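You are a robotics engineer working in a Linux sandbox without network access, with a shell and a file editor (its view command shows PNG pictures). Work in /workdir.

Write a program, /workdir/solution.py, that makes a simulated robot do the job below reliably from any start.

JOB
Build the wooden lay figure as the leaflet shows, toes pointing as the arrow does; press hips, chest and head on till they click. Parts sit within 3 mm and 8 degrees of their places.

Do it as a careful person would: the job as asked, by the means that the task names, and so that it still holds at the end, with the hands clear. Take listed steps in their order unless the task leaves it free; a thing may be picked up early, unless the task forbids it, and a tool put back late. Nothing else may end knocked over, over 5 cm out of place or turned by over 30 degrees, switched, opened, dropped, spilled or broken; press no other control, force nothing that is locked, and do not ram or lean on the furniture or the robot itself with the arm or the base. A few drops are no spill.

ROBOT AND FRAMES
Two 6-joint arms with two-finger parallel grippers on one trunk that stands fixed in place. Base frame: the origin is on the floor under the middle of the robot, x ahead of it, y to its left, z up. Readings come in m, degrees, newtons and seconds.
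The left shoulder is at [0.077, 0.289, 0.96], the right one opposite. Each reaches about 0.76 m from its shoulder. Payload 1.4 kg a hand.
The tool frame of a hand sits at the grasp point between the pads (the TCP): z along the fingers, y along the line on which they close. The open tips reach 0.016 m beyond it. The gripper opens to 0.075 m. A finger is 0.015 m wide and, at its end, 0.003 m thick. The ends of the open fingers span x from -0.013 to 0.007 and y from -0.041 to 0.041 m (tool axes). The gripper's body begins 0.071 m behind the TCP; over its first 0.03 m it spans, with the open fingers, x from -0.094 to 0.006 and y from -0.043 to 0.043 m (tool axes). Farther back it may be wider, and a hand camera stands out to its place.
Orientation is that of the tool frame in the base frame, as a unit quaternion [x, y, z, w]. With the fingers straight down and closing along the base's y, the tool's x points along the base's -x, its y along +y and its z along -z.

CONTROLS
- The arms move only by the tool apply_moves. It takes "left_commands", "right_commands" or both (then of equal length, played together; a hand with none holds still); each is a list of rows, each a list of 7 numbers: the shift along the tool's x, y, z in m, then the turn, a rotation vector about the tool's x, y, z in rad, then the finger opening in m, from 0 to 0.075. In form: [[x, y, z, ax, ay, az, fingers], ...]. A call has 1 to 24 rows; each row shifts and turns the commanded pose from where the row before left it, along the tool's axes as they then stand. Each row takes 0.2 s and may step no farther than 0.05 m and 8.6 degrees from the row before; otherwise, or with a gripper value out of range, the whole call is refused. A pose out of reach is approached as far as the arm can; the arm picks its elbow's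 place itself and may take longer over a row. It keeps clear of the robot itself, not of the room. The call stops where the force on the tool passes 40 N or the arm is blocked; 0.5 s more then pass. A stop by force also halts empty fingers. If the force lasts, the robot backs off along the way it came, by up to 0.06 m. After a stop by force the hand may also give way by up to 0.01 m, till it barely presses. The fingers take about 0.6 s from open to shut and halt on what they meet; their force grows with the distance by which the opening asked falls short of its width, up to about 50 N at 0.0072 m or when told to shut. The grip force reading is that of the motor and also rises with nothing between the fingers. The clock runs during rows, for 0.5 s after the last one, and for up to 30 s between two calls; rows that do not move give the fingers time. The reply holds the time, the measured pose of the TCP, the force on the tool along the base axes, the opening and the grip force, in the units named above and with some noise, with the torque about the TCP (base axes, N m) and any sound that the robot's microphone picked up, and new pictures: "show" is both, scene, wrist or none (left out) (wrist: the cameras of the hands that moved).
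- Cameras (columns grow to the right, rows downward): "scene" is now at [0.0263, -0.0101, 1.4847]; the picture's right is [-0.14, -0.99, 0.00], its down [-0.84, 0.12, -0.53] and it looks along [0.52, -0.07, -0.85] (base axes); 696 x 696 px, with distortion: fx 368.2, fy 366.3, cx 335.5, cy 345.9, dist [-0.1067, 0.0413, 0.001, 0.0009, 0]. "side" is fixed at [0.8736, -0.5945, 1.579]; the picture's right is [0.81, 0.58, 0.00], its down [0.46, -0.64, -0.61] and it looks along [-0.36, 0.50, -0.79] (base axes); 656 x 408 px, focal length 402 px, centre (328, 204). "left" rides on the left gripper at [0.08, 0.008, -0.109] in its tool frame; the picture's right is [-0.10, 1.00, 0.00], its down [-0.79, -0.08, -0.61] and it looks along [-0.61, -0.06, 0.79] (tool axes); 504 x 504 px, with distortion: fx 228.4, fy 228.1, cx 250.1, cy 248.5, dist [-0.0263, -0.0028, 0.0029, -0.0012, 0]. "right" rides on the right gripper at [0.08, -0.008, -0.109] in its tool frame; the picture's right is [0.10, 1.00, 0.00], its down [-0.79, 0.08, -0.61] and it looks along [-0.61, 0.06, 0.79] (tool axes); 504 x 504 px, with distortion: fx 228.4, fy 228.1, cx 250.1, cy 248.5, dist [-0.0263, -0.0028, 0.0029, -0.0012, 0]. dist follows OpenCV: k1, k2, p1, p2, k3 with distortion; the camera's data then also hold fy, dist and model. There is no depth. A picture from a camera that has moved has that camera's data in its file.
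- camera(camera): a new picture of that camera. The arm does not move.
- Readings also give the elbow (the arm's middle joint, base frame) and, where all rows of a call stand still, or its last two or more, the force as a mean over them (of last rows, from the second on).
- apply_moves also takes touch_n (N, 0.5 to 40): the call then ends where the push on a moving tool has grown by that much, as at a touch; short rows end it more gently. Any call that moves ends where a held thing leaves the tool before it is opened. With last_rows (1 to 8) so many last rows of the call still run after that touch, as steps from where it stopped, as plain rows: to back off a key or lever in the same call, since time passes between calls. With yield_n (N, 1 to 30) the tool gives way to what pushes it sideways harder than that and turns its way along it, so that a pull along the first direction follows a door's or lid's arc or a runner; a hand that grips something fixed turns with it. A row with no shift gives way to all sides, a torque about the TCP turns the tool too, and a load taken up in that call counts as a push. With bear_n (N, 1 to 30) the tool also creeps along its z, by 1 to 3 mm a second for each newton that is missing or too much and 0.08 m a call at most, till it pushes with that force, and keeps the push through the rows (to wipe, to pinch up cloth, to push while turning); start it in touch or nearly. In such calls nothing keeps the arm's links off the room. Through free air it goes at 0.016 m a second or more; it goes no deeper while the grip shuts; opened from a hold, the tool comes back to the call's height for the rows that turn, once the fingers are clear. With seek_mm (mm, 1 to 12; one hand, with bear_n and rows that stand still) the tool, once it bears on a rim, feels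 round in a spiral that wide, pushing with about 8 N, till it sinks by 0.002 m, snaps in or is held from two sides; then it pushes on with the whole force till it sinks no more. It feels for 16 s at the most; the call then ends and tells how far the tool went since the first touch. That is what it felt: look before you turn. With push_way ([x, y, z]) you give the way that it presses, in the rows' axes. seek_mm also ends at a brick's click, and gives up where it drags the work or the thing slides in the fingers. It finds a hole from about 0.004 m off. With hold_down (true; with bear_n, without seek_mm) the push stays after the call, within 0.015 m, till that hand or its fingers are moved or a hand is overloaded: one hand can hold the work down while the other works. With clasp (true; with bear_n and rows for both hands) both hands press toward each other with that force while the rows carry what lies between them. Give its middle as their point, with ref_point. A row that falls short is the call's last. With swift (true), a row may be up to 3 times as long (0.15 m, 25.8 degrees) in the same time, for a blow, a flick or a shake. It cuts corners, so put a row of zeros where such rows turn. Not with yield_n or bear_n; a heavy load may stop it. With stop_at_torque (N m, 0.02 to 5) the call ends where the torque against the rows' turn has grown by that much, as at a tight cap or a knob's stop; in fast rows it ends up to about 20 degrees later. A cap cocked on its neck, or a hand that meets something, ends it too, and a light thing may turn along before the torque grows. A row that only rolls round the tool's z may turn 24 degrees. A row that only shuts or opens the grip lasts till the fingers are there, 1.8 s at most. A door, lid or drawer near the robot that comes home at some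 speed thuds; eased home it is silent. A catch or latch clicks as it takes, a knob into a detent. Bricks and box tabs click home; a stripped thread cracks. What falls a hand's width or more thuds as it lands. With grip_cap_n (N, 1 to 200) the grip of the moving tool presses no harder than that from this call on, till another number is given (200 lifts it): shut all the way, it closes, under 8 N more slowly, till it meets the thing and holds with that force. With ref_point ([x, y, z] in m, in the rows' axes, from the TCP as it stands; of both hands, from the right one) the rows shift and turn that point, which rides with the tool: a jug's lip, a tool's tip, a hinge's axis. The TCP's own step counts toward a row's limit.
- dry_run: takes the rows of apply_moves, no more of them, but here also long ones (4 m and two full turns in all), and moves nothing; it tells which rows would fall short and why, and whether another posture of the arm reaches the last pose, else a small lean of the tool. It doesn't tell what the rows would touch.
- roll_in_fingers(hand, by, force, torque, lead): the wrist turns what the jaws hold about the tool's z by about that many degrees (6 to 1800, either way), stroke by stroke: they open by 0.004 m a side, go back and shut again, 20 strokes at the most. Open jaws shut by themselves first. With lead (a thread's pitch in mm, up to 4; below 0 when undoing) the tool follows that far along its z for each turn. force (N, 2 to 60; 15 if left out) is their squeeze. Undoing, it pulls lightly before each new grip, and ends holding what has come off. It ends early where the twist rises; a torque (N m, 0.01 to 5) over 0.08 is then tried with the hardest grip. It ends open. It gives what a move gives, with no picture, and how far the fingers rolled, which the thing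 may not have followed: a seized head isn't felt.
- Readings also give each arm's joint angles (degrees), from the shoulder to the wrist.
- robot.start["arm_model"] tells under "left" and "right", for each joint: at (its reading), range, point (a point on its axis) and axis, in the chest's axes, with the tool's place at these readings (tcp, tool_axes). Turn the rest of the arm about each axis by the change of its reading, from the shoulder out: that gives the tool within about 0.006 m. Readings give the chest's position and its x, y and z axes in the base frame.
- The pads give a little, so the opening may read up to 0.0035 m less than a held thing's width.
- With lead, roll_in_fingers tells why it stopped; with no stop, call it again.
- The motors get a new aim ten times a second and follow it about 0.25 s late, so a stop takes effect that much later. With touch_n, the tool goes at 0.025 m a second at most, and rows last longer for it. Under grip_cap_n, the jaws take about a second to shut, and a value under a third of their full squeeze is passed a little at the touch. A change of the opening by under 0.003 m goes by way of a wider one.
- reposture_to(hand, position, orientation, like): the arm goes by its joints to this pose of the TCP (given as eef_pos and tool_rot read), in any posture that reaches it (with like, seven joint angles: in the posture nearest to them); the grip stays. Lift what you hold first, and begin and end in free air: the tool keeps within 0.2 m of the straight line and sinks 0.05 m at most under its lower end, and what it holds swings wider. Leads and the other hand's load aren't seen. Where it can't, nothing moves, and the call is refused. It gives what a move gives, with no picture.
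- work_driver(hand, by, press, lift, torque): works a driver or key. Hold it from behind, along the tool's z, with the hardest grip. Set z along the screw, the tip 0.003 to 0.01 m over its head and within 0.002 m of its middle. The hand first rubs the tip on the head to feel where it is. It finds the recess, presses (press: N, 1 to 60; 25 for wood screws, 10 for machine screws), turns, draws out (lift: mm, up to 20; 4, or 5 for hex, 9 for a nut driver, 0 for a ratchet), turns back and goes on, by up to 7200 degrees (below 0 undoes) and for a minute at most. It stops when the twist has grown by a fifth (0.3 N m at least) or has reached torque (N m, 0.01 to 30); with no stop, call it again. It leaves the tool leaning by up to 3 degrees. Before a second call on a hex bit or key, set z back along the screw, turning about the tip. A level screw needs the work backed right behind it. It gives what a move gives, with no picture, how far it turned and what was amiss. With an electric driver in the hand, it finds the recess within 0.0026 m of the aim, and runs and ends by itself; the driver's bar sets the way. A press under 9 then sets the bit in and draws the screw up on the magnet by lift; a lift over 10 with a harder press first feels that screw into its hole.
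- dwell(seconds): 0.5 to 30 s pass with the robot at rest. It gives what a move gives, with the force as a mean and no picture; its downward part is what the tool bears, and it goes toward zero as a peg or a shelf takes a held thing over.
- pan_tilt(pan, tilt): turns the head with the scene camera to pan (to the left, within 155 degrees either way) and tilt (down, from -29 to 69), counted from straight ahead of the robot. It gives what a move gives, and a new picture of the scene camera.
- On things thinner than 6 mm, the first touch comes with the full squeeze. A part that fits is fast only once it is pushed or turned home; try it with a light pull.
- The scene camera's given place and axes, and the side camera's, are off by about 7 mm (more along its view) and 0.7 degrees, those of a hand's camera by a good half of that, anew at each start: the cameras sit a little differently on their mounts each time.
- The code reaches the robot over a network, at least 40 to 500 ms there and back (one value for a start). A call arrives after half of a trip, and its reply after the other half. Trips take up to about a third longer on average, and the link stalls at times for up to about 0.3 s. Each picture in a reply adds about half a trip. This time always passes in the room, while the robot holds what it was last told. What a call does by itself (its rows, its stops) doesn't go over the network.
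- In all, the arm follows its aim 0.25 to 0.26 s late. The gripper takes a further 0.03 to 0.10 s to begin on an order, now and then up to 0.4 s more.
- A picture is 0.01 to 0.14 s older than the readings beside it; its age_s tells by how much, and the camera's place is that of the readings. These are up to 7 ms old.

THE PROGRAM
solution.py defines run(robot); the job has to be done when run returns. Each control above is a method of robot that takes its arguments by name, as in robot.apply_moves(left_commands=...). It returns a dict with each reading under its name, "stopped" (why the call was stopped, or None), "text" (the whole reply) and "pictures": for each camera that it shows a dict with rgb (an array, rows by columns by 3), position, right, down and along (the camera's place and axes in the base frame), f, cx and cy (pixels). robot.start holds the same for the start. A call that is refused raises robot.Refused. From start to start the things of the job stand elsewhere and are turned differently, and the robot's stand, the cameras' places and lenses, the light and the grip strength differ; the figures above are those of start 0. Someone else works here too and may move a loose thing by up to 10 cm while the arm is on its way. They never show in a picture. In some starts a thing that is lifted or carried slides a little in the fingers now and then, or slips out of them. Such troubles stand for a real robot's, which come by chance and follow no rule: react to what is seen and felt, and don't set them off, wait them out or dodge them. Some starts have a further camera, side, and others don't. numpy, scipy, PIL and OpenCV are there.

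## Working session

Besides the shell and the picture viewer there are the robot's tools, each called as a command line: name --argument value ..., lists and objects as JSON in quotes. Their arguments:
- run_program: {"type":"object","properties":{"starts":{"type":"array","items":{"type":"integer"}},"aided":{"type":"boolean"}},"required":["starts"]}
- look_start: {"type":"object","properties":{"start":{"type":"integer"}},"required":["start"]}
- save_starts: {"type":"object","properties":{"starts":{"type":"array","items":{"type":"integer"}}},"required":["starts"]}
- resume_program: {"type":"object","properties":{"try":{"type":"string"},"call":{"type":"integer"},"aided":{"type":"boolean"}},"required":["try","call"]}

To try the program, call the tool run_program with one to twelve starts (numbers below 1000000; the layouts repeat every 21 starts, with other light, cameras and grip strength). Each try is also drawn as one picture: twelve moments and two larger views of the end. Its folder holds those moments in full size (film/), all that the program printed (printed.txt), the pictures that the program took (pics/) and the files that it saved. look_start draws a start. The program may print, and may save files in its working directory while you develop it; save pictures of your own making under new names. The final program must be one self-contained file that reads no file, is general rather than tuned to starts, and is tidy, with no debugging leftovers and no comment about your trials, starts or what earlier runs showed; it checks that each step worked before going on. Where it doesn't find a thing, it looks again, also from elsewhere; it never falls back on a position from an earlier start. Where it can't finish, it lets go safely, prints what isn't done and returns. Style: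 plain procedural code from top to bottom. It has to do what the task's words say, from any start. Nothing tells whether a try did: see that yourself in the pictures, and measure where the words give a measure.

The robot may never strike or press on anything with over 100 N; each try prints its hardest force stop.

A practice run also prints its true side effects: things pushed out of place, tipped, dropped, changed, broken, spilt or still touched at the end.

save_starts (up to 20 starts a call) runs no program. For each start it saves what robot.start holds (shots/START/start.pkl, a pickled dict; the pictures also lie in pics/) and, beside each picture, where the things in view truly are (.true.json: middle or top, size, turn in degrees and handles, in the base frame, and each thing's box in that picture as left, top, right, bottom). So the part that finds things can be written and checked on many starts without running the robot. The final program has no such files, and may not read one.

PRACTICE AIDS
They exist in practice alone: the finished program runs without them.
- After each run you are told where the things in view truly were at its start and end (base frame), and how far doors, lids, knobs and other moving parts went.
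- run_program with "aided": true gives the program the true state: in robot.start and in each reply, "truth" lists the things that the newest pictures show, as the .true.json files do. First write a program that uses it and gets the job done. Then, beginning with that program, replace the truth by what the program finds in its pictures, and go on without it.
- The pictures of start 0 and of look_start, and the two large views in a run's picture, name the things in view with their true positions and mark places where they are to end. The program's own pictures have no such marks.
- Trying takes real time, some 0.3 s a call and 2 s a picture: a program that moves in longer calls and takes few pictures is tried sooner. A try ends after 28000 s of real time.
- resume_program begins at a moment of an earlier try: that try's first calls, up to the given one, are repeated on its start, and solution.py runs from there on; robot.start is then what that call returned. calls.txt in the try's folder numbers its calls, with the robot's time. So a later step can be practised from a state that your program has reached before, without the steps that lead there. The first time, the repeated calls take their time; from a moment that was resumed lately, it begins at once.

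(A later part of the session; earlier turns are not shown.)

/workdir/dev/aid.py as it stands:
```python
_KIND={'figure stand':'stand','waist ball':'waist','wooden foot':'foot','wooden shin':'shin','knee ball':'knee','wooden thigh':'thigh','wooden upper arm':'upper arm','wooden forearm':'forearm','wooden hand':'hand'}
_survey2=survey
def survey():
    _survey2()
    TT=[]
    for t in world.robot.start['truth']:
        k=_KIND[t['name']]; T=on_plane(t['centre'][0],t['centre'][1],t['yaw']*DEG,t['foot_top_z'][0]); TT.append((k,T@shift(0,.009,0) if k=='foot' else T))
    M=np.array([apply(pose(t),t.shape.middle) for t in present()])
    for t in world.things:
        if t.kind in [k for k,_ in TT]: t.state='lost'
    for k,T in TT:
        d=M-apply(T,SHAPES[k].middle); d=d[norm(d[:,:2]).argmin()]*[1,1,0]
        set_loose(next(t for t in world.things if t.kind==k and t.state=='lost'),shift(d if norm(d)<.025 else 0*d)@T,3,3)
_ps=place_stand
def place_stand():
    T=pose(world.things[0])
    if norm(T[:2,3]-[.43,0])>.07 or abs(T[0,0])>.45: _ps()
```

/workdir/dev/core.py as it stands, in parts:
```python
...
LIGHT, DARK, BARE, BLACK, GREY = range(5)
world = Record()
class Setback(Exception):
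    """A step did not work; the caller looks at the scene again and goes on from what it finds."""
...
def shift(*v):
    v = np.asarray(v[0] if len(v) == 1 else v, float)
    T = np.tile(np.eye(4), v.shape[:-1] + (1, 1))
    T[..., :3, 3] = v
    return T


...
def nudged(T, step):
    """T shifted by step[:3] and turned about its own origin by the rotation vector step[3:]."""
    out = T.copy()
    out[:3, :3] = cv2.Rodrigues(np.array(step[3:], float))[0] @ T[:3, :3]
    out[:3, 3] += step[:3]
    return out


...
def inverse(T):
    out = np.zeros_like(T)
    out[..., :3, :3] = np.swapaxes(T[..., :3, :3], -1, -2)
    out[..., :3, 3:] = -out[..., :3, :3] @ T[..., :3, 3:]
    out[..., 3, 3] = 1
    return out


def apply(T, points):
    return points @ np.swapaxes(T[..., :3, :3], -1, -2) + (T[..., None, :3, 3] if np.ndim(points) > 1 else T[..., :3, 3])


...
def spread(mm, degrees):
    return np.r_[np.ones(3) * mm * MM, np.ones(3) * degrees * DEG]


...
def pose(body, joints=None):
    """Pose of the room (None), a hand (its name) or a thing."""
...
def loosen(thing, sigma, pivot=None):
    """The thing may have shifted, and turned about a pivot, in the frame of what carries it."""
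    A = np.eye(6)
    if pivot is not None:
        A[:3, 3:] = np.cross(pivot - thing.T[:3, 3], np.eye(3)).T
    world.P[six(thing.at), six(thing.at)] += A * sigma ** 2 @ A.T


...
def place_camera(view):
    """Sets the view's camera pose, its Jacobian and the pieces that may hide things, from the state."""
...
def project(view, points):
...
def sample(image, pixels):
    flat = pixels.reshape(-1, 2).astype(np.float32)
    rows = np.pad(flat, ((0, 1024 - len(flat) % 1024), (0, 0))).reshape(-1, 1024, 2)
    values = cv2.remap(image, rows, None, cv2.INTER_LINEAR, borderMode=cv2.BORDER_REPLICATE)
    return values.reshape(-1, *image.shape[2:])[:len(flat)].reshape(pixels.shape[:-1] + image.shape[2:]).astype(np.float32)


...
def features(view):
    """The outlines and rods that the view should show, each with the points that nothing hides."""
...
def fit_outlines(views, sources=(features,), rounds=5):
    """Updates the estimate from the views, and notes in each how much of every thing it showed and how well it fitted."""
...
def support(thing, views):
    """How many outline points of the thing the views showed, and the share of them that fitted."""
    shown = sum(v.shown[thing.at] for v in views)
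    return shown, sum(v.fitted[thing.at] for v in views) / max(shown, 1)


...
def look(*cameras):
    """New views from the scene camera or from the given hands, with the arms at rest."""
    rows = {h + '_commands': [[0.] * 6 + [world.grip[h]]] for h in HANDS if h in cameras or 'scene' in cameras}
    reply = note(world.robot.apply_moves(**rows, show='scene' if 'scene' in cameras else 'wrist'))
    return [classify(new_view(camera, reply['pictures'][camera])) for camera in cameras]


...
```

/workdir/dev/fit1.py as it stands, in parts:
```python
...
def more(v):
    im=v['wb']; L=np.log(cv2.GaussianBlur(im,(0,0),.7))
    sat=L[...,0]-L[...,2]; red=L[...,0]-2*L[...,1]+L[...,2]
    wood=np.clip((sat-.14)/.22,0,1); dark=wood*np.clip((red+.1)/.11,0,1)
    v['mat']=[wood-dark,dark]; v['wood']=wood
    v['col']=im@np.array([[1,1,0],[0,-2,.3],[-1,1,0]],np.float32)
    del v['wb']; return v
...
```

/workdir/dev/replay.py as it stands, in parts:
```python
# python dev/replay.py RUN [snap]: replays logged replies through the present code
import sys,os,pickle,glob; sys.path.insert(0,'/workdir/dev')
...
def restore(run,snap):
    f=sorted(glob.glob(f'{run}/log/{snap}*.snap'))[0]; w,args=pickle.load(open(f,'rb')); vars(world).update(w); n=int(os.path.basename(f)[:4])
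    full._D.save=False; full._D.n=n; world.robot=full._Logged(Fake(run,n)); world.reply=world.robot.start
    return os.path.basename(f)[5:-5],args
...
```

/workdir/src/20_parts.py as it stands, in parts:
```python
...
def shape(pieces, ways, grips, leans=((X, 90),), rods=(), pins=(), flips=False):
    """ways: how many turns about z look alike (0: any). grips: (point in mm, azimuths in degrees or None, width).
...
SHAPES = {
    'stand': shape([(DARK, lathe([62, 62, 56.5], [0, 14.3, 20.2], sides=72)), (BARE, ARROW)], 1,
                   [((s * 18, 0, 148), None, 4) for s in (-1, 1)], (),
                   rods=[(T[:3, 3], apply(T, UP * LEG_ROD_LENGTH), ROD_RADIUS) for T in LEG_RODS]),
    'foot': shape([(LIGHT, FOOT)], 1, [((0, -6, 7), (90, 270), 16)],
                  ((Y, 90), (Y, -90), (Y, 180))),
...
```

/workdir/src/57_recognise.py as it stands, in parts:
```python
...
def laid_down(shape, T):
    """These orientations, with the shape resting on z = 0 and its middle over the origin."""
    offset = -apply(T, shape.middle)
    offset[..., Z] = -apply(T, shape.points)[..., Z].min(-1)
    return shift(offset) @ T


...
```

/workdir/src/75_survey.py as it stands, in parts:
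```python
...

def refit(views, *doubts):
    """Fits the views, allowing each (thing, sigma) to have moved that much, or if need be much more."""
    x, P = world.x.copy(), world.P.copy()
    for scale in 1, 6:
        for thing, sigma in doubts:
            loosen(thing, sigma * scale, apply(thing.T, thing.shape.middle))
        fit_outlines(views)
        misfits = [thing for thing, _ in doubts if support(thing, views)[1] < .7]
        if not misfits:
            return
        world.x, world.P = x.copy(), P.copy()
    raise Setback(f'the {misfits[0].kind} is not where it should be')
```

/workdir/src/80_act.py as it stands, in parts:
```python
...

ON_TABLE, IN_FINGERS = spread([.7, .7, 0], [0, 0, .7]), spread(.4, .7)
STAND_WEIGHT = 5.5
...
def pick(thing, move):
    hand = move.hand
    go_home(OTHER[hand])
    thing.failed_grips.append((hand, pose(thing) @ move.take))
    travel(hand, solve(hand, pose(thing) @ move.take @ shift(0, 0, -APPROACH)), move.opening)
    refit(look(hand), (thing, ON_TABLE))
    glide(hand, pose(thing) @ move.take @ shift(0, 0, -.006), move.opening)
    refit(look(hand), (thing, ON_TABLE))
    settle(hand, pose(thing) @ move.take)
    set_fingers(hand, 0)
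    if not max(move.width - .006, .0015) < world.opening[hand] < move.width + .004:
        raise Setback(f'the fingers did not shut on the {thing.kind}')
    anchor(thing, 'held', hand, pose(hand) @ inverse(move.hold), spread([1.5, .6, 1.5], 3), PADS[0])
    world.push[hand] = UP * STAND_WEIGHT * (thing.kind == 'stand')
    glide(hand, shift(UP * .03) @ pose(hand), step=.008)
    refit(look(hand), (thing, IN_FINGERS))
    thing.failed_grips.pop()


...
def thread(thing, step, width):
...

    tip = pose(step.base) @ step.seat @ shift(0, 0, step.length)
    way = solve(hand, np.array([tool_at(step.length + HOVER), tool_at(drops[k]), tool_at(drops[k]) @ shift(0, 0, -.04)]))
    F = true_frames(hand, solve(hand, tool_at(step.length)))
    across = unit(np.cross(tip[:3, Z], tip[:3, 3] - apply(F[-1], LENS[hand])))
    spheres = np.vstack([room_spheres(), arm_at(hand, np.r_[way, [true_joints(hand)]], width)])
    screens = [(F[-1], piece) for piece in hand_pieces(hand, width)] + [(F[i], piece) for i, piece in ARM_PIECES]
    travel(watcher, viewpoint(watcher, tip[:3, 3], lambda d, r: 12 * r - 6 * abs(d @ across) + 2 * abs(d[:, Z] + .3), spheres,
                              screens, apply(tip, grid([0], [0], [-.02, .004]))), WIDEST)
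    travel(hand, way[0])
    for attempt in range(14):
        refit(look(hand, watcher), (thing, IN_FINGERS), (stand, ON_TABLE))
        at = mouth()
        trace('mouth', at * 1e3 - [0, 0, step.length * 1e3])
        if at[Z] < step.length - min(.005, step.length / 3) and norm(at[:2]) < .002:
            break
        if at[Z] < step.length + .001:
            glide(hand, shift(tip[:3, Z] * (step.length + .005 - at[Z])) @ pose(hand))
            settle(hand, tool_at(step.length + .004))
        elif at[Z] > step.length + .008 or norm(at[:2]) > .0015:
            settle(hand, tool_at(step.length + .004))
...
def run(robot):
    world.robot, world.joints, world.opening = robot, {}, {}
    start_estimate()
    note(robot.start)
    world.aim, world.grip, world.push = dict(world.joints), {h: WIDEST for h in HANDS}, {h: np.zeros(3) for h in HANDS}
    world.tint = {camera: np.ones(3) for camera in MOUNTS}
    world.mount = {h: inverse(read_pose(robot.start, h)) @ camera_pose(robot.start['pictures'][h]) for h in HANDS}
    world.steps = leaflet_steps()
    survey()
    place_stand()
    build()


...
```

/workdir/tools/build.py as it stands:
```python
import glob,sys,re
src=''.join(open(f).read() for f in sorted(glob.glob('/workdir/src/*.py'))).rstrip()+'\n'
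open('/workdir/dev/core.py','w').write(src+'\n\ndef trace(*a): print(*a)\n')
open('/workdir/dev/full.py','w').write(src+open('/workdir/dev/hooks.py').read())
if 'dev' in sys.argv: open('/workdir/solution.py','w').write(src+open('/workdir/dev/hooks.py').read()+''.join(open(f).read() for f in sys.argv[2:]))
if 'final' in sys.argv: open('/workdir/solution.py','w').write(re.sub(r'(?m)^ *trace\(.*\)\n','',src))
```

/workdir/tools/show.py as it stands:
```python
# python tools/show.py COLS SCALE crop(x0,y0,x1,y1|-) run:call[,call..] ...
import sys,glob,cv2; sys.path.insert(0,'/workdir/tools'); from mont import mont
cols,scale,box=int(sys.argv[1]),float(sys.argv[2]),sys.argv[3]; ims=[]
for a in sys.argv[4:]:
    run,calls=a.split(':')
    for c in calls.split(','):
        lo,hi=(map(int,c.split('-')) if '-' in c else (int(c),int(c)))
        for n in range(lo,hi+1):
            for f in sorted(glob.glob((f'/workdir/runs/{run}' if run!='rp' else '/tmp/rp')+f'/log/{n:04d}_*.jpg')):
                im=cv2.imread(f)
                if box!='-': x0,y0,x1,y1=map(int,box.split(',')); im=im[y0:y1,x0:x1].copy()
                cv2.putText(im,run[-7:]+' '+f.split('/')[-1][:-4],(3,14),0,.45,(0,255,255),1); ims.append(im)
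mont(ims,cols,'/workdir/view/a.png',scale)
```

View /workdir/view/a.png

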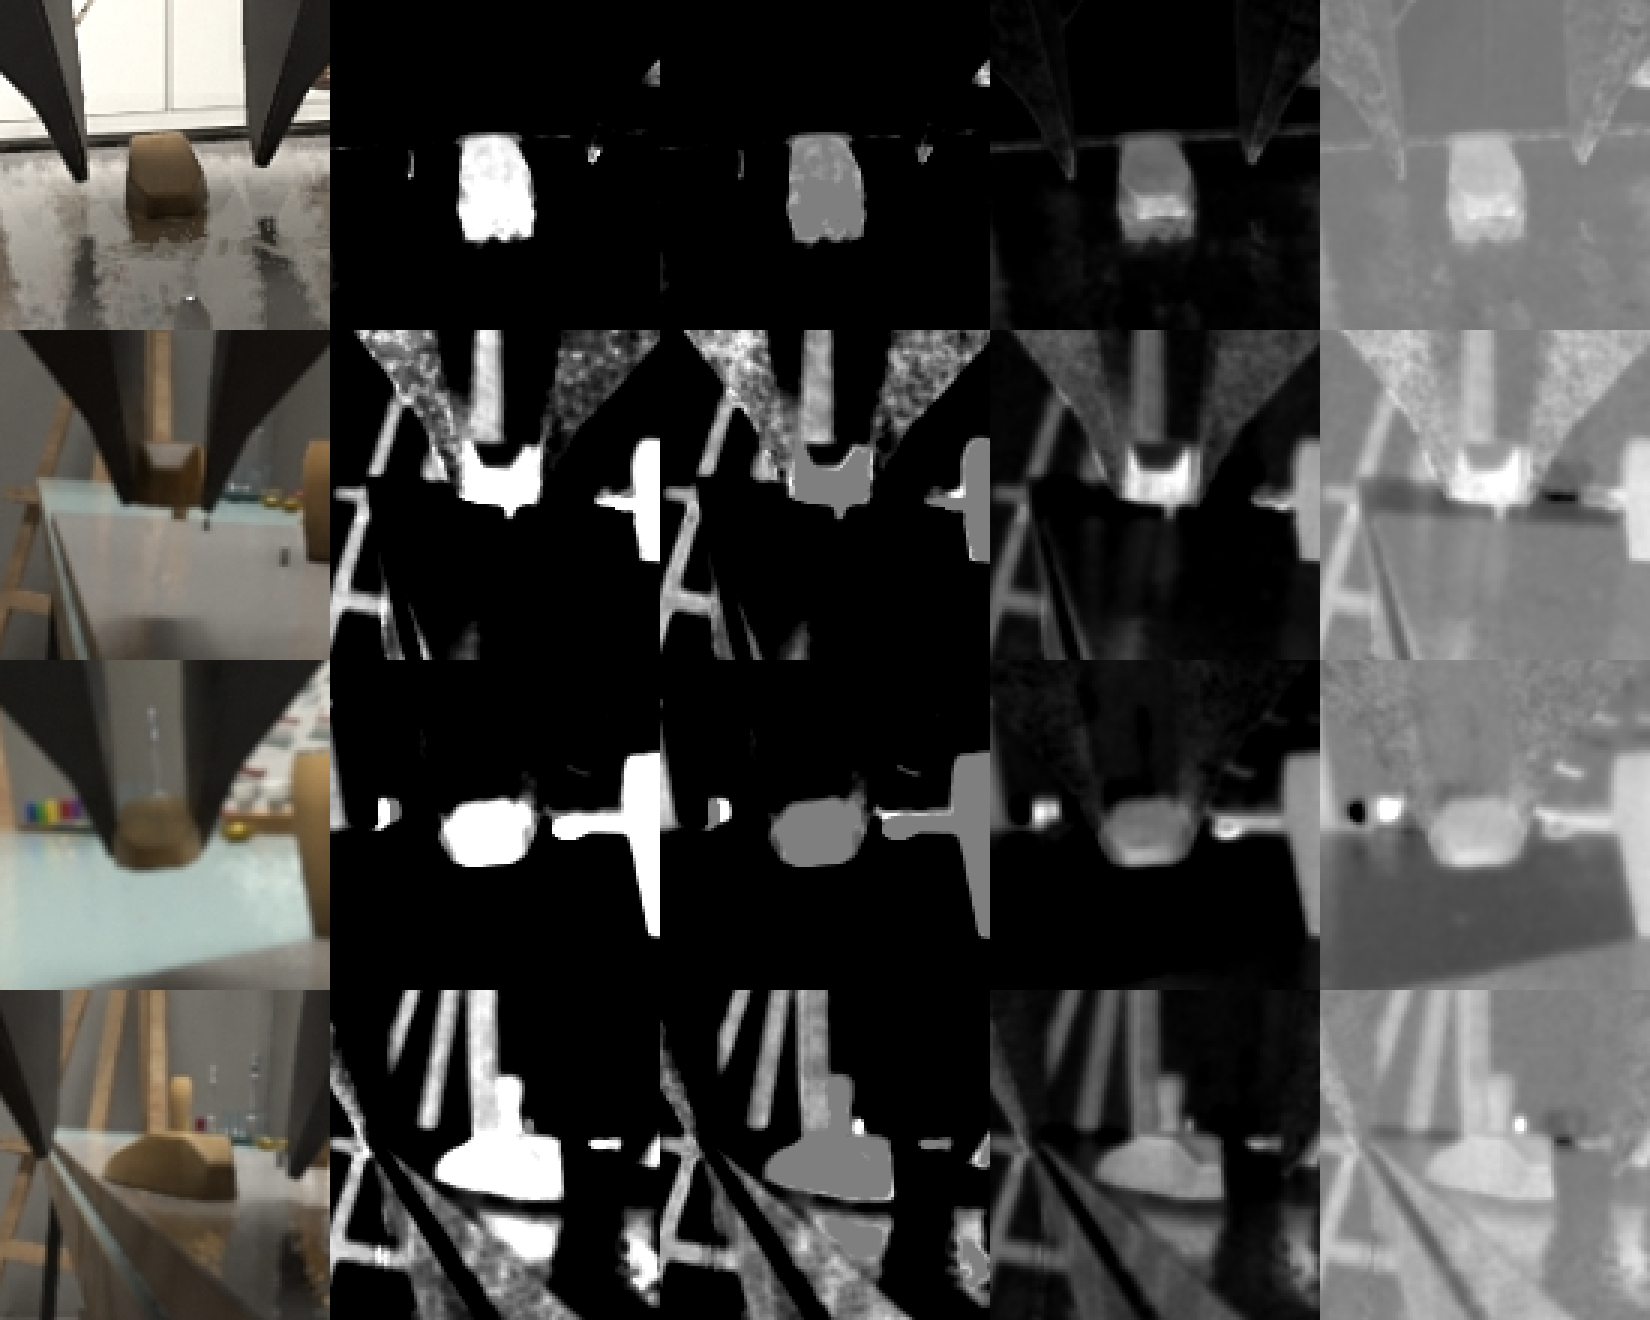

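```bash
cd /workdir && python - <<'EOF'
p='src/75_survey.py'; s=open(p).read()
s=s[:s.index('def refit')]+'''def hunt(views, thing, sigma):
    """Moves a thing's estimate, by about sigma at most, to where its outline best matches the wood in the views."""
    bare = [cv2.GaussianBlur(view.material[BARE], (0, 0), 1.5) for view in views]
    axes, pivot = pose(thing.parent)[:3, :3], shift(thing.shape.middle)
    for scale in 1, .6, .3, .15:
        steps = world.random.normal(size=(500, 6)) * sigma * scale * np.linspace(0, 1.5, 500)[:, None]
        middle, score = (pose(thing) @ pivot)[:3, 3], -np.square(steps / (sigma + 1e-9)).sum(1) * 20
        for view, image in zip(views, bare):
            for f in [f for f in features(view) if f.thing is thing and f.material in (LIGHT, DARK)]:
                points = f.points + (steps[:, None, :3] + np.cross(steps[:, None, 3:], (f.points - middle) @ axes)) @ axes.T
                pixels = project(view, points.reshape(-1, 3))[0].reshape(len(steps), -1, 2)
                score += (sample(image, pixels + 2 * f.normals) - sample(image, pixels - 2 * f.normals)).sum(1)
        thing.T = nudged(thing.T @ pivot, steps[score.argmax()]) @ inverse(pivot)


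def refit(views, *doubts):
    """Fits the views, allowing each (thing, sigma) to have moved that much or, if need be, much more.
    Returns the things that cannot be fitted; the estimate then stays as it was."""
    def saved():
        return world.x.copy(), world.P.copy(), [thing.T for thing, _ in doubts]

    def restore(state):
        world.x, world.P = state[0].copy(), state[1].copy()
        for (thing, _), T in zip(doubts, state[2]):
            thing.T = T
        for view in views:
            place_camera(view)

    before, tries, wide = saved(), [], [False] * len(doubts)
    for _ in range(2):
        restore(before)
        for (thing, sigma), search in zip(doubts, wide):
            if search:
                hunt(views, thing, 10 * sigma)
            loosen(thing, sigma * (5 if search else 1), apply(thing.T, thing.shape.middle))
        fit_outlines(views)
        shown, shares = np.array([support(thing, views) for thing, _ in doubts]).T
        shares[shown < 8] = 1
        tries.append((shares.sum(), shares, saved()))
        wide = shares < .8
        if not wide.any():
            break
    _, shares, state = max(tries, key=lambda t: t[0])
    misfits = [thing for (thing, _), share in zip(doubts, shares) if share < .55]
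    restore(before if misfits else state)
    return misfits


def confirm(views, *doubts):
    for thing in refit(views, *doubts):
        raise Setback(f'the {thing.kind} is not where it should be')
'''
open(p,'w').write(s)
p='src/80_act.py'; s=open(p).read()
s=s.replace('''move.opening)
    refit(look(hand), (thing, ON_TABLE))
    glide''','''move.opening)
    confirm(look(hand), (thing, ON_TABLE))
    glide''')
s=s.replace("        refit(look(hand, watcher), (thing, IN_FINGERS), (stand, ON_TABLE))\n        at","        confirm(look(hand, watcher), (thing, IN_FINGERS), (stand, ON_TABLE))\n        at")
s=s.replace("[-.02, .004]","[-.025, -.008]")
s=s.replace("spread([.7, .7, 0], [0, 0, .7]), spread(.4, .7)","spread([.7, .7, 0], [0, 0, .7]), spread([.5, .2, .5], [.6, 1.2, .6])")
s=s.replace("world.robot, world.joints, world.opening = robot, {}, {}","world.robot, world.joints, world.opening, world.random = robot, {}, {}, np.random.default_rng(0)")
open(p,'w').write(s)
p='src/20_parts.py'; s=open(p).read()
s=s.replace("[0, 14.3, 20.2], sides=72","[5.5, 14.3, 20.2], sides=72")
open(p,'w').write(s)
p='src/57_recognise.py'; s=open(p).read()
s=s.replace("offset[..., Z] = -apply(T, shape.points)[..., Z].min(-1)","offset[..., Z] = -apply(T, shape.points)[..., Z].min(-1, initial=0)")
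open(p,'w').write(s)
p='dev/replay.py'; s=open(p).read()
s=s.replace("vars(world).update(w);","world.random=np.random.default_rng(0); vars(world).update(w)\n    for t in world.things: t.shape=SHAPES[t.kind]\n   ")
open(p,'w').write(s)
EOF
python tools/build.py dev dev/aid.py; ls runs/009_start4/log/*.snap; python dev/replay.py runs/009_start4 0042_pick; python dev/replay.py runs/009_start5 0026_pick;  python dev/replay.py runs/009_start15 0050_thread; python dev/replay.py runs/009_start4 0026_place; python tools/show.py 4 1.2 220,250,540,570 rp:28-51
```

```text
runs/009_start4/log/0000_survey.snap
runs/009_start4/log/0026_pick.snap
runs/009_start4/log/0026_place_stand.snap
runs/009_start4/log/0034_put_down.snap
runs/009_start4/log/0042_pick.snap
[  42     80s cpu   1] pick foot@[0.347, 0.095, 0.739] lean0 right cost 5.8 tilt 55
[  45     91s cpu   1]     fit r foot 37/1.00
[  47     93s cpu   2]     fit r foot 42/0.93
[  51    100s cpu   2]     fit r foot 17/0.29 open 13.6
[  26     45s cpu   1] pick foot@[0.557, 0.248, 0.739] lean0 left cost 4.2 tilt 49
[  28     61s cpu   1]     fit l foot 35/1.00
[  30     64s cpu   2]     fit l foot 43/0.65
[  50    104s cpu   1] thread foot@[0.442, 0.398, 0.767] lean2  
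[  26     44s cpu   1] place_stand
[  26     44s cpu   3]   stand to [0.42 0.01 0.74] 0.034934085371534224 0.5858116161297136
[  26     44s cpu   3]   pick stand@[0.453, 0.078, 0.739] lean0 left cost 0.6 tilt 30
[  28     60s cpu   3]       fit l stand 70/0.90
[  30     62s cpu   3]       fit l stand 70/0.90
[  34     68s cpu   4]       fit l stand 70/0.96 open 2.9
[  34     68s cpu   4]   put_down stand@[0.45, 0.082, 0.76] lean1  
[  36     71s cpu   4]       fit l stand 70/0.99 open 2.9
[  42     80s cpu   5]       fit l stand 70/0.91log ends
log ends
```

run_program --starts '[5,4,15]' --aided true

```text
start 5: the program ran to its end; ended at 70 s after 32 calls; force stops 1, the hardest at 40 N; side effects: none; picture: runs/010_start5/film.png
truly, at the start (base frame, m): figure stand middle [0.485, 0.029, 0.82], turned -90.0 degrees; waist ball middle [0.532, -0.351, 0.746], turned 179.0 degrees; wooden foot middle [0.543, 0.254, 0.745], turned -79.0 degrees; wooden shin middle [0.578, 0.314, 0.763], turned 178.0 degrees; knee ball middle [0.38, 0.015, 0.746], turned -175.0 degrees; wooden thigh middle [0.414, 0.421, 0.766], turned 19.0 degrees; wooden upper arm middle [0.419, 0.12, 0.76], turned 82.0 degrees; wooden forearm middle [0.528, 0.127, 0.756], turned 102.0 degrees; wooden hand middle [0.321, -0.36, 0.753], turned 163.0 degrees; wooden foot middle [0.325, 0.112, 0.745], turned -27.0 degrees; wooden shin middle [0.572, 0.081, 0.763], turned -75.0 degrees; knee ball middle [0.52, 0.423, 0.746], turned 94.0 degrees; wooden thigh middle [0.584, 0.163, 0.766], turned -25.0 degrees; wooden upper arm middle [0.499, -0.271, 0.76], turned 131.0 degrees; wooden forearm middle [0.597, -0.009, 0.756], turned -7.0 degrees; wooden hand middle [0.647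, -0.426, 0.745], turned -82.0 degrees
truly, at the end (base frame, m): figure stand middle [0.485, 0.029, 0.82], turned -90.0 degrees; waist ball middle [0.532, -0.351, 0.746], turned 179.0 degrees; wooden foot middle [0.618, 0.345, 0.745], turned -17.0 degrees; wooden shin middle [0.578, 0.314, 0.763], turned 178.0 degrees; knee ball middle [0.38, 0.015, 0.746], turned -175.0 degrees; wooden thigh middle [0.414, 0.421, 0.766], turned 19.0 degrees; wooden upper arm middle [0.419, 0.12, 0.76], turned 82.0 degrees; wooden forearm middle [0.528, 0.127, 0.756], turned 102.0 degrees; wooden hand middle [0.321, -0.36, 0.753], turned 163.0 degrees; wooden foot middle [0.325, 0.112, 0.745], turned -27.0 degrees; wooden shin middle [0.572, 0.081, 0.763], turned -75.0 degrees; knee ball middle [0.52, 0.423, 0.746], turned 94.0 degrees; wooden thigh middle [0.584, 0.163, 0.766], turned -25.0 degrees; wooden upper arm middle [0.499, -0.271, 0.76], turned 131.0 degrees; wooden forearm middle [0.597, -0.009, 0.756], turned -7.0 degrees; wooden hand middle [0.647, -0.426, 0.745], turned -82.0 degrees
[   0      0s cpu   1] survey
[  26     44s cpu  17] stand@[0.488, 0.023, 0.739] lean0 hips@[0.596, -0.286, 0.739] lean0 waist@[0.529, -0.36, 0.741] lean36 chest@[0.301, -0.21, 0.739] lean0 head@[0.66, -0.117, 0.739] lean0 foot@[0.558, 0.249, 0.739] lean0 shin@[0.575, 0.073, 0.739] lean0 knee@[0.383, 0.019, 0.746] lean88 thigh@[0.589, 0.155, 0.739] lean0 upper arm@[0.497, -0.276, 0.739] lean0 forearm@[0.532, 0.12, 0.739] lean0 hand@[0.317, -0.363, 0.739] lean0 foot@[0.333, 0.116, 0.739] lean0 shin@[0.585, 0.306, 0.739] lean0 knee@[0.532, 0.41, 0.746] lean88 thigh@[0.423, 0.416, 0.739] lean0 upper arm@[0.423, 0.116, 0.739] lean0 forearm@[0.599, -0.017, 0.739] lean0 hand@[0.642, -0.433, 0.73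] lean0
[  26     44s cpu  17] left [-1.47 -0.61  1.09 -2.98 -1.51 -0.12] [ 0.23  0.47 -2.79]
[  26     44s cpu  17] right [-0.56  0.52 -0.11  0.48  0.2  -2.28] [ 1.27 -0.16 -2.07]
[  26     44s cpu  18] pick foot@[0.558, 0.249, 0.739] lean0 left cost 4.2 tilt 49
[  28     64s cpu  18]     fit l foot 35/1.00
[  30     66s cpu  18]     fit l foot 43/0.67
[  32     69s cpu  18]       [] stopped in row 1 (left hand): the force on the tool passed its limit at 40 N (the readings are from after the stop); the commanded pose is now the measured one
[  32     70s cpu  18]   SETBACK the left arm was stopped: stopped in row 1 (left hand): the force on the tool passed its limit at 40 N (the readings are from after the stop); the commanded pose is now the measured one
Traceback (most recent call last):
  File "solution.py", line 1589, in run
    try: _run(_Logged(robot))
         ~~~~^^^^^^^^^^^^^^^^
  File "solution.py", line 1516, in run
    build()
    ~~~~~^^
  File "solution.py", line 1523, in build
    pick(thing, move)
    ~~~~^^^^^^^^^^^^^
  File "solution.py", line 1565, in g
    try: return f(*a, **k)
                ~^^^^^^^^^
  File "solution.py", line 1404, in pick
    set_fingers(hand, 0)
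    ~~~~~~~~~~~^^^^^^^^^
  File "solution.py", line 1055, in set_fingers
    play(hand, [world.aim[hand]], opening, **options)
    ~~~~^^^^^^^^^^^^^^^^^^^^^^^^^^^^^^^^^^^^^^^^^^^^^
  File "solution.py", line 1050, in play
    raise Setback(f'the {hand} arm was stopped: {reply["stopped"]}')
<run_path>.Setback: the left arm was stopped: stopped in row 1 (left hand): the force on the tool passed its limit at 40 N (the readings are from after the stop); the commanded pose is now the measured one
[  32     70s cpu  18] end; real 63 MB 204

start 4: the program ran to its end; ended at 570 s after 276 calls; force stops 0; side effects: lf hips is still touched; picture: runs/010_start4/film.png
truly, at the start (base frame, m): figure stand middle [0.459, 0.073, 0.82], turned 74.0 degrees; waist ball middle [0.411, -0.097, 0.746], turned 137.0 degrees; wooden foot middle [0.537, 0.434, 0.745], turned -142.0 degrees; wooden shin middle [0.563, 0.289, 0.763], turned -63.0 degrees; knee ball middle [0.629, 0.289, 0.746], turned -112.0 degrees; wooden thigh middle [0.451, 0.247, 0.766], turned -4.0 degrees; wooden upper arm middle [0.504, -0.277, 0.76], turned 117.0 degrees; wooden forearm middle [0.474, -0.096, 0.756], turned 98.0 degrees; wooden hand middle [0.406, -0.266, 0.753], turned -75.0 degrees; wooden foot middle [0.35, 0.101, 0.745], turned -159.0 degrees; wooden shin middle [0.426, 0.431, 0.763], turned 138.0 degrees; knee ball middle [0.589, 0.112, 0.746], turned 59.0 degrees; wooden thigh middle [0.596, 0.156, 0.766], turned -170.0 degrees; wooden upper arm middle [0.539, -0.457, 0.751], turned -54.0 degrees; wooden forearm middle [0.411, -0.37, 0.756], turned 164.0 degrees; wooden hand middle [0.367, -0.233, 0.753], turned -165.0 degrees
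truly, at the end (base frame, m): figure stand middle [0.437, -0.001, 0.82], turned 97.0 degrees; waist ball middle [0.411, -0.097, 0.746], turned 137.0 degrees; wooden foot middle [0.444, 0.018, 0.765], turned 96.0 degrees; wooden shin middle [0.435, 0.017, 0.796], turned -98.0 degrees; knee ball middle [0.435, 0.017, 0.828], turned -88.0 degrees; wooden thigh middle [0.435, 0.017, 0.862], turned -53.0 degrees; wooden upper arm middle [0.504, -0.277, 0.76], turned 117.0 degrees; wooden forearm middle [0.474, -0.096, 0.756], turned 98.0 degrees; wooden hand middle [0.406, -0.266, 0.753], turned -75.0 degrees; wooden foot middle [0.448, -0.017, 0.765], turned 100.0 degrees; wooden shin middle [0.439, -0.018, 0.796], turned -180.0 degrees; knee ball middle [0.42, -0.01, 0.766], turned 55.0 degrees; wooden thigh middle [0.439, -0.019, 0.848], turned 135.0 degrees; wooden upper arm middle [0.539, -0.457, 0.751], turned -54.0 degrees; wooden forearm middle [0.411, -0.37, 0.756], turned 164.0 degrees; wooden hand middle [0.367, -0.233, 0.753], turned -165.0 degrees
rn about the tool's z of: [190.0, -50.0]
chest position: [-0.0003, -0.0001, 0.96]
chest axes: [[1.0, 0.0, 0.0003], [0.0, 1.0, 0.0], [-0.0003, 0.0, 1.0]]
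head pan, tilt: [-4.9, 55.1]
[ 273    566s cpu  66]   press 20 [-1.28 -0.85 -1.98] [-3.1, -0.8, 18.9] joint angles: [36.4, 47.6, 0.0, 51.9, 71.7, 71.9, -62.0]
right_elbow: [0.2315, -0.1743, 1.1406]
right joints allow a turn about the tool's z of: [190.0, -50.0]
chest position: [-0.0004, -0.0001, 0.96]
chest axes: [[1.0, 0.0, 0.0003], [0.0, 1.0, 0.0], [-0.0003, 0.0, 1.0]]
head pan, tilt: [-4.9, 55.1]
[ 274    567s cpu  66]   press 25 [-2.45  0.81 -3.69] [-2.9, -1.0, 24.1] _joint angles: [36.4, 47.9, 0.0, 51.8, 72.1, 71.9, -62.0]
right_elbow: [0.2335, -0.1724, 1.135]
right joints allow a turn about the tool's z of: [190.0, -50.0]
chest position: [-0.0005, -0.0001, 0.96]
chest axes: [[1.0, 0.0, 0.0004], [0.0, 1.0, 0.0], [-0.0004, 0.0, 1.0]]
head pan, tilt: [-4.9, 55.1]
[ 275    568s cpu  66]   press 30 [-1.3   2.31 -9.08] [2.5, 0.5, 29.6] _joint angles: [36.6, 47.8, 0.0, 53.2, 71.0, 71.9, -61.9]
right_elbow: [0.2345, -0.174, 1.1381]
right joints allow a turn about the tool's z of: [190.0, -50.0]
chest position: [-0.0005, -0.0001, 0.96]
chest axes: [[1.0, 0.0, 0.0004], [0.0, 1.0, 0.0], [-0.0004, 0.0, 1.0]]
head pan, tilt: [-4.9, 55.1]
[ 276    568s cpu  66]       [] stopped in row 4 (right hand): the arm was blocked; the commanded pose is now the measured one
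[ 276    570s cpu  66]   SETBACK the right arm was stopped: stopped in row 4 (right hand): the arm was blocked; the commanded pose is now the measured one
Traceback (most recent call last):
  File "solution.py", line 1589, in run
    try: _run(_Logged(robot))
         ~~~~^^^^^^^^^^^^^^^^
  File "solution.py", line 1516, in run
    build()
    ~~~~~^^
  File "solution.py", line 1525, in build
    thread(thing, step, move.width)
    ~~~~~~^^^^^^^^^^^^^^^^^^^^^^^^^
  File "solution.py", line 1565, in g
    try: return f(*a, **k)
                ~^^^^^^^^^
  File "solution.py", line 1476, in thread
    play(hand, [command(hand, solve(hand, tool_at(mouth()[Z] - .002)))] * 3, pace=.3)
    ~~~~^^^^^^^^^^^^^^^^^^^^^^^^^^^^^^^^^^^^^^^^^^^^^^^^^^^^^^^^^^^^^^^^^^^^^^^^^^^^^
  File "solution.py", line 1050, in play
    raise Setback(f'the {hand} arm was stopped: {reply["stopped"]}')
<run_path>.Setback: the right arm was stopped: stopped in row 4 (right hand): the arm was blocked; the commanded pose is now the measured one
[ 276    570s cpu  66] end; real 602 MB 203

start 15: the program ran to its end; ended at 437 s after 191 calls; force stops 0; side effects: lf knee0 is still touched; picture: runs/010_start15/film.png
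truly, at the start (base frame, m): figure stand middle [0.594, -0.015, 0.82], turned -91.0 degrees; waist ball middle [0.562, -0.406, 0.746], turned -110.0 degrees; wooden foot middle [0.595, 0.192, 0.745], turned 150.0 degrees; wooden shin middle [0.492, 0.404, 0.763], turned -52.0 degrees; knee ball middle [0.472, 0.036, 0.746], turned 164.0 degrees; wooden thigh middle [0.425, 0.185, 0.766], turned -155.0 degrees; wooden upper arm middle [0.694, -0.393, 0.76], turned -81.0 degrees; wooden forearm middle [0.584, -0.159, 0.756], turned 127.0 degrees; wooden hand middle [0.468, -0.403, 0.753], turned -117.0 degrees; wooden foot middle [0.437, 0.388, 0.745], turned -23.0 degrees; wooden shin middle [0.406, 0.028, 0.763], turned -180.0 degrees; knee ball middle [0.607, 0.073, 0.746], turned 26.0 degrees; wooden thigh middle [0.5, 0.191, 0.766], turned -98.0 degrees; wooden upper arm middle [0.399, -0.181, 0.76], turned -8.0 degrees; wooden forearm middle [0.623, -0.177, 0.756], turned 164.0 degrees; wooden hand middle [0.559, -0.098, 0.753], turned -4.0 degrees
truly, at the end (base frame, m): figure stand middle [0.487, -0.039, 0.82], turned -90.0 degrees; waist ball middle [0.562, -0.406, 0.746], turned -110.0 degrees; wooden foot middle [0.478, -0.022, 0.765], turned -83.0 degrees; wooden shin middle [0.487, -0.021, 0.796], turned -97.0 degrees; knee ball middle [0.486, -0.019, 0.909], turned -143.0 degrees; wooden thigh middle [0.425, 0.185, 0.766], turned -155.0 degrees; wooden upper arm middle [0.694, -0.393, 0.76], turned -81.0 degrees; wooden forearm middle [0.584, -0.159, 0.756], turned 127.0 degrees; wooden hand middle [0.468, -0.403, 0.753], turned -117.0 degrees; wooden foot middle [0.478, -0.057, 0.765], turned -90.0 degrees; wooden shin middle [0.487, -0.056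, 0.796], turned 165.0 degrees; knee ball middle [0.607, 0.073, 0.746], turned 26.0 degrees; wooden thigh middle [0.5, 0.191, 0.766], turned -98.0 degrees; wooden upper arm middle [0.399, -0.181, 0.76], turned -8.0 degrees; wooden forearm middle [0.623, -0.177, 0.756], turned 164.0 degrees; wooden hand middle [0.559, -0.098, 0.753], turned -4.0 degrees
u  36]     fit l knee 10/0.00 open 15.8
[ 157    350s cpu  36] thread knee@[0.476, 0.04, 0.761] lean0  
[ 160    358s cpu  38]     fit l+r knee 29/0.48 stand 108/0.94 open 15.8
[ 160    358s cpu  38]   mouth [ 1.15 -2.77 23.35]
[ 162    364s cpu  38]     fit l+r knee 25/0.48 stand 118/0.86 open 15.7
[ 162    364s cpu  38]   mouth [-2.29 -0.05  1.87]
[ 164    369s cpu  39]     fit l+r knee 24/0.71 stand 119/0.93 open 15.7
[ 164    369s cpu  39]   mouth [-1.82 -1.95  1.23]
[ 166    375s cpu  40]     fit l+r knee 24/0.54 stand 98/0.95 open 15.7
[ 166    375s cpu  40]   mouth [-0.86 -2.84 -0.32]
[ 169    381s cpu  41]     fit l+r knee 25/0.56 stand 98/0.96 open 15.7
[ 169    381s cpu  41]   mouth [-1.14 -1.49  2.75]
[ 171    386s cpu  42]     fit l+r knee 35/0.29 stand 99/0.95 open 15.7
[ 171    386s cpu  42]   mouth [-1.75 -0.5   1.54]
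[ 173    392s cpu  42]     fit l+r knee 23/0.57 stand 101/0.90 open 15.7
[ 173    392s cpu  43]   mouth [-0.18 -2.05  0.38]
[ 176    398s cpu  43]     fit l+r knee 24/0.54 stand 101/0.94 open 15.7
[ 176    398s cpu  43]   mouth [ 0.04 -2.55  3.02]
[ 178    403s cpu  44]     fit l+r knee 24/0.62 stand 106/0.94 open 15.7
[ 178    403s cpu  44]   mouth [-0.85 -1.78  2.77]
[ 180    409s cpu  45]     fit l+r knee 22/0.64 stand 107/0.92 open 15.7
[ 180    409s cpu  45]   mouth [-0.84 -0.24  2.1 ]
[ 182    414s cpu  45]     fit l+r knee 22/0.82 stand 109/0.94 open 15.7
[ 182    414s cpu  45]   mouth [ 2.55  0.42 -0.74]
[ 185    420s cpu  46]     fit l+r knee 23/0.70 stand 109/0.94 open 15.7
[ 185    420s cpu  46]   mouth [-0.49 -1.49  1.65]
[ 187    426s cpu  47]     fit l+r knee 24/0.67 stand 99/0.93 open 15.7
[ 187    426s cpu  47]   mouth [ 0.13 -1.95  1.7 ]
[ 189    431s cpu  48]     fit l+r knee 22/0.77 stand 91/0.96 open 15.7
[ 189    431s cpu  48]   mouth [-1.06 -0.95  0.89]
[ 191    437s cpu  48]   SETBACK the knee did not find its rod
Traceback (most recent call last):
  File "solution.py", line 1589, in run
    try: _run(_Logged(robot))
         ~~~~^^^^^^^^^^^^^^^^
  File "solution.py", line 1516, in run
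    build()
    ~~~~~^^
  File "solution.py", line 1525, in build
    thread(thing, step, move.width)
    ~~~~~~^^^^^^^^^^^^^^^^^^^^^^^^^
  File "solution.py", line 1565, in g
    try: return f(*a, **k)
                ~^^^^^^^^^
  File "solution.py", line 1472, in thread
    raise Setback(f'the {thing.kind} did not find its rod')
<run_path>.Setback: the knee did not find its rod
[ 191    437s cpu  48] end; real 437 MB 204
```

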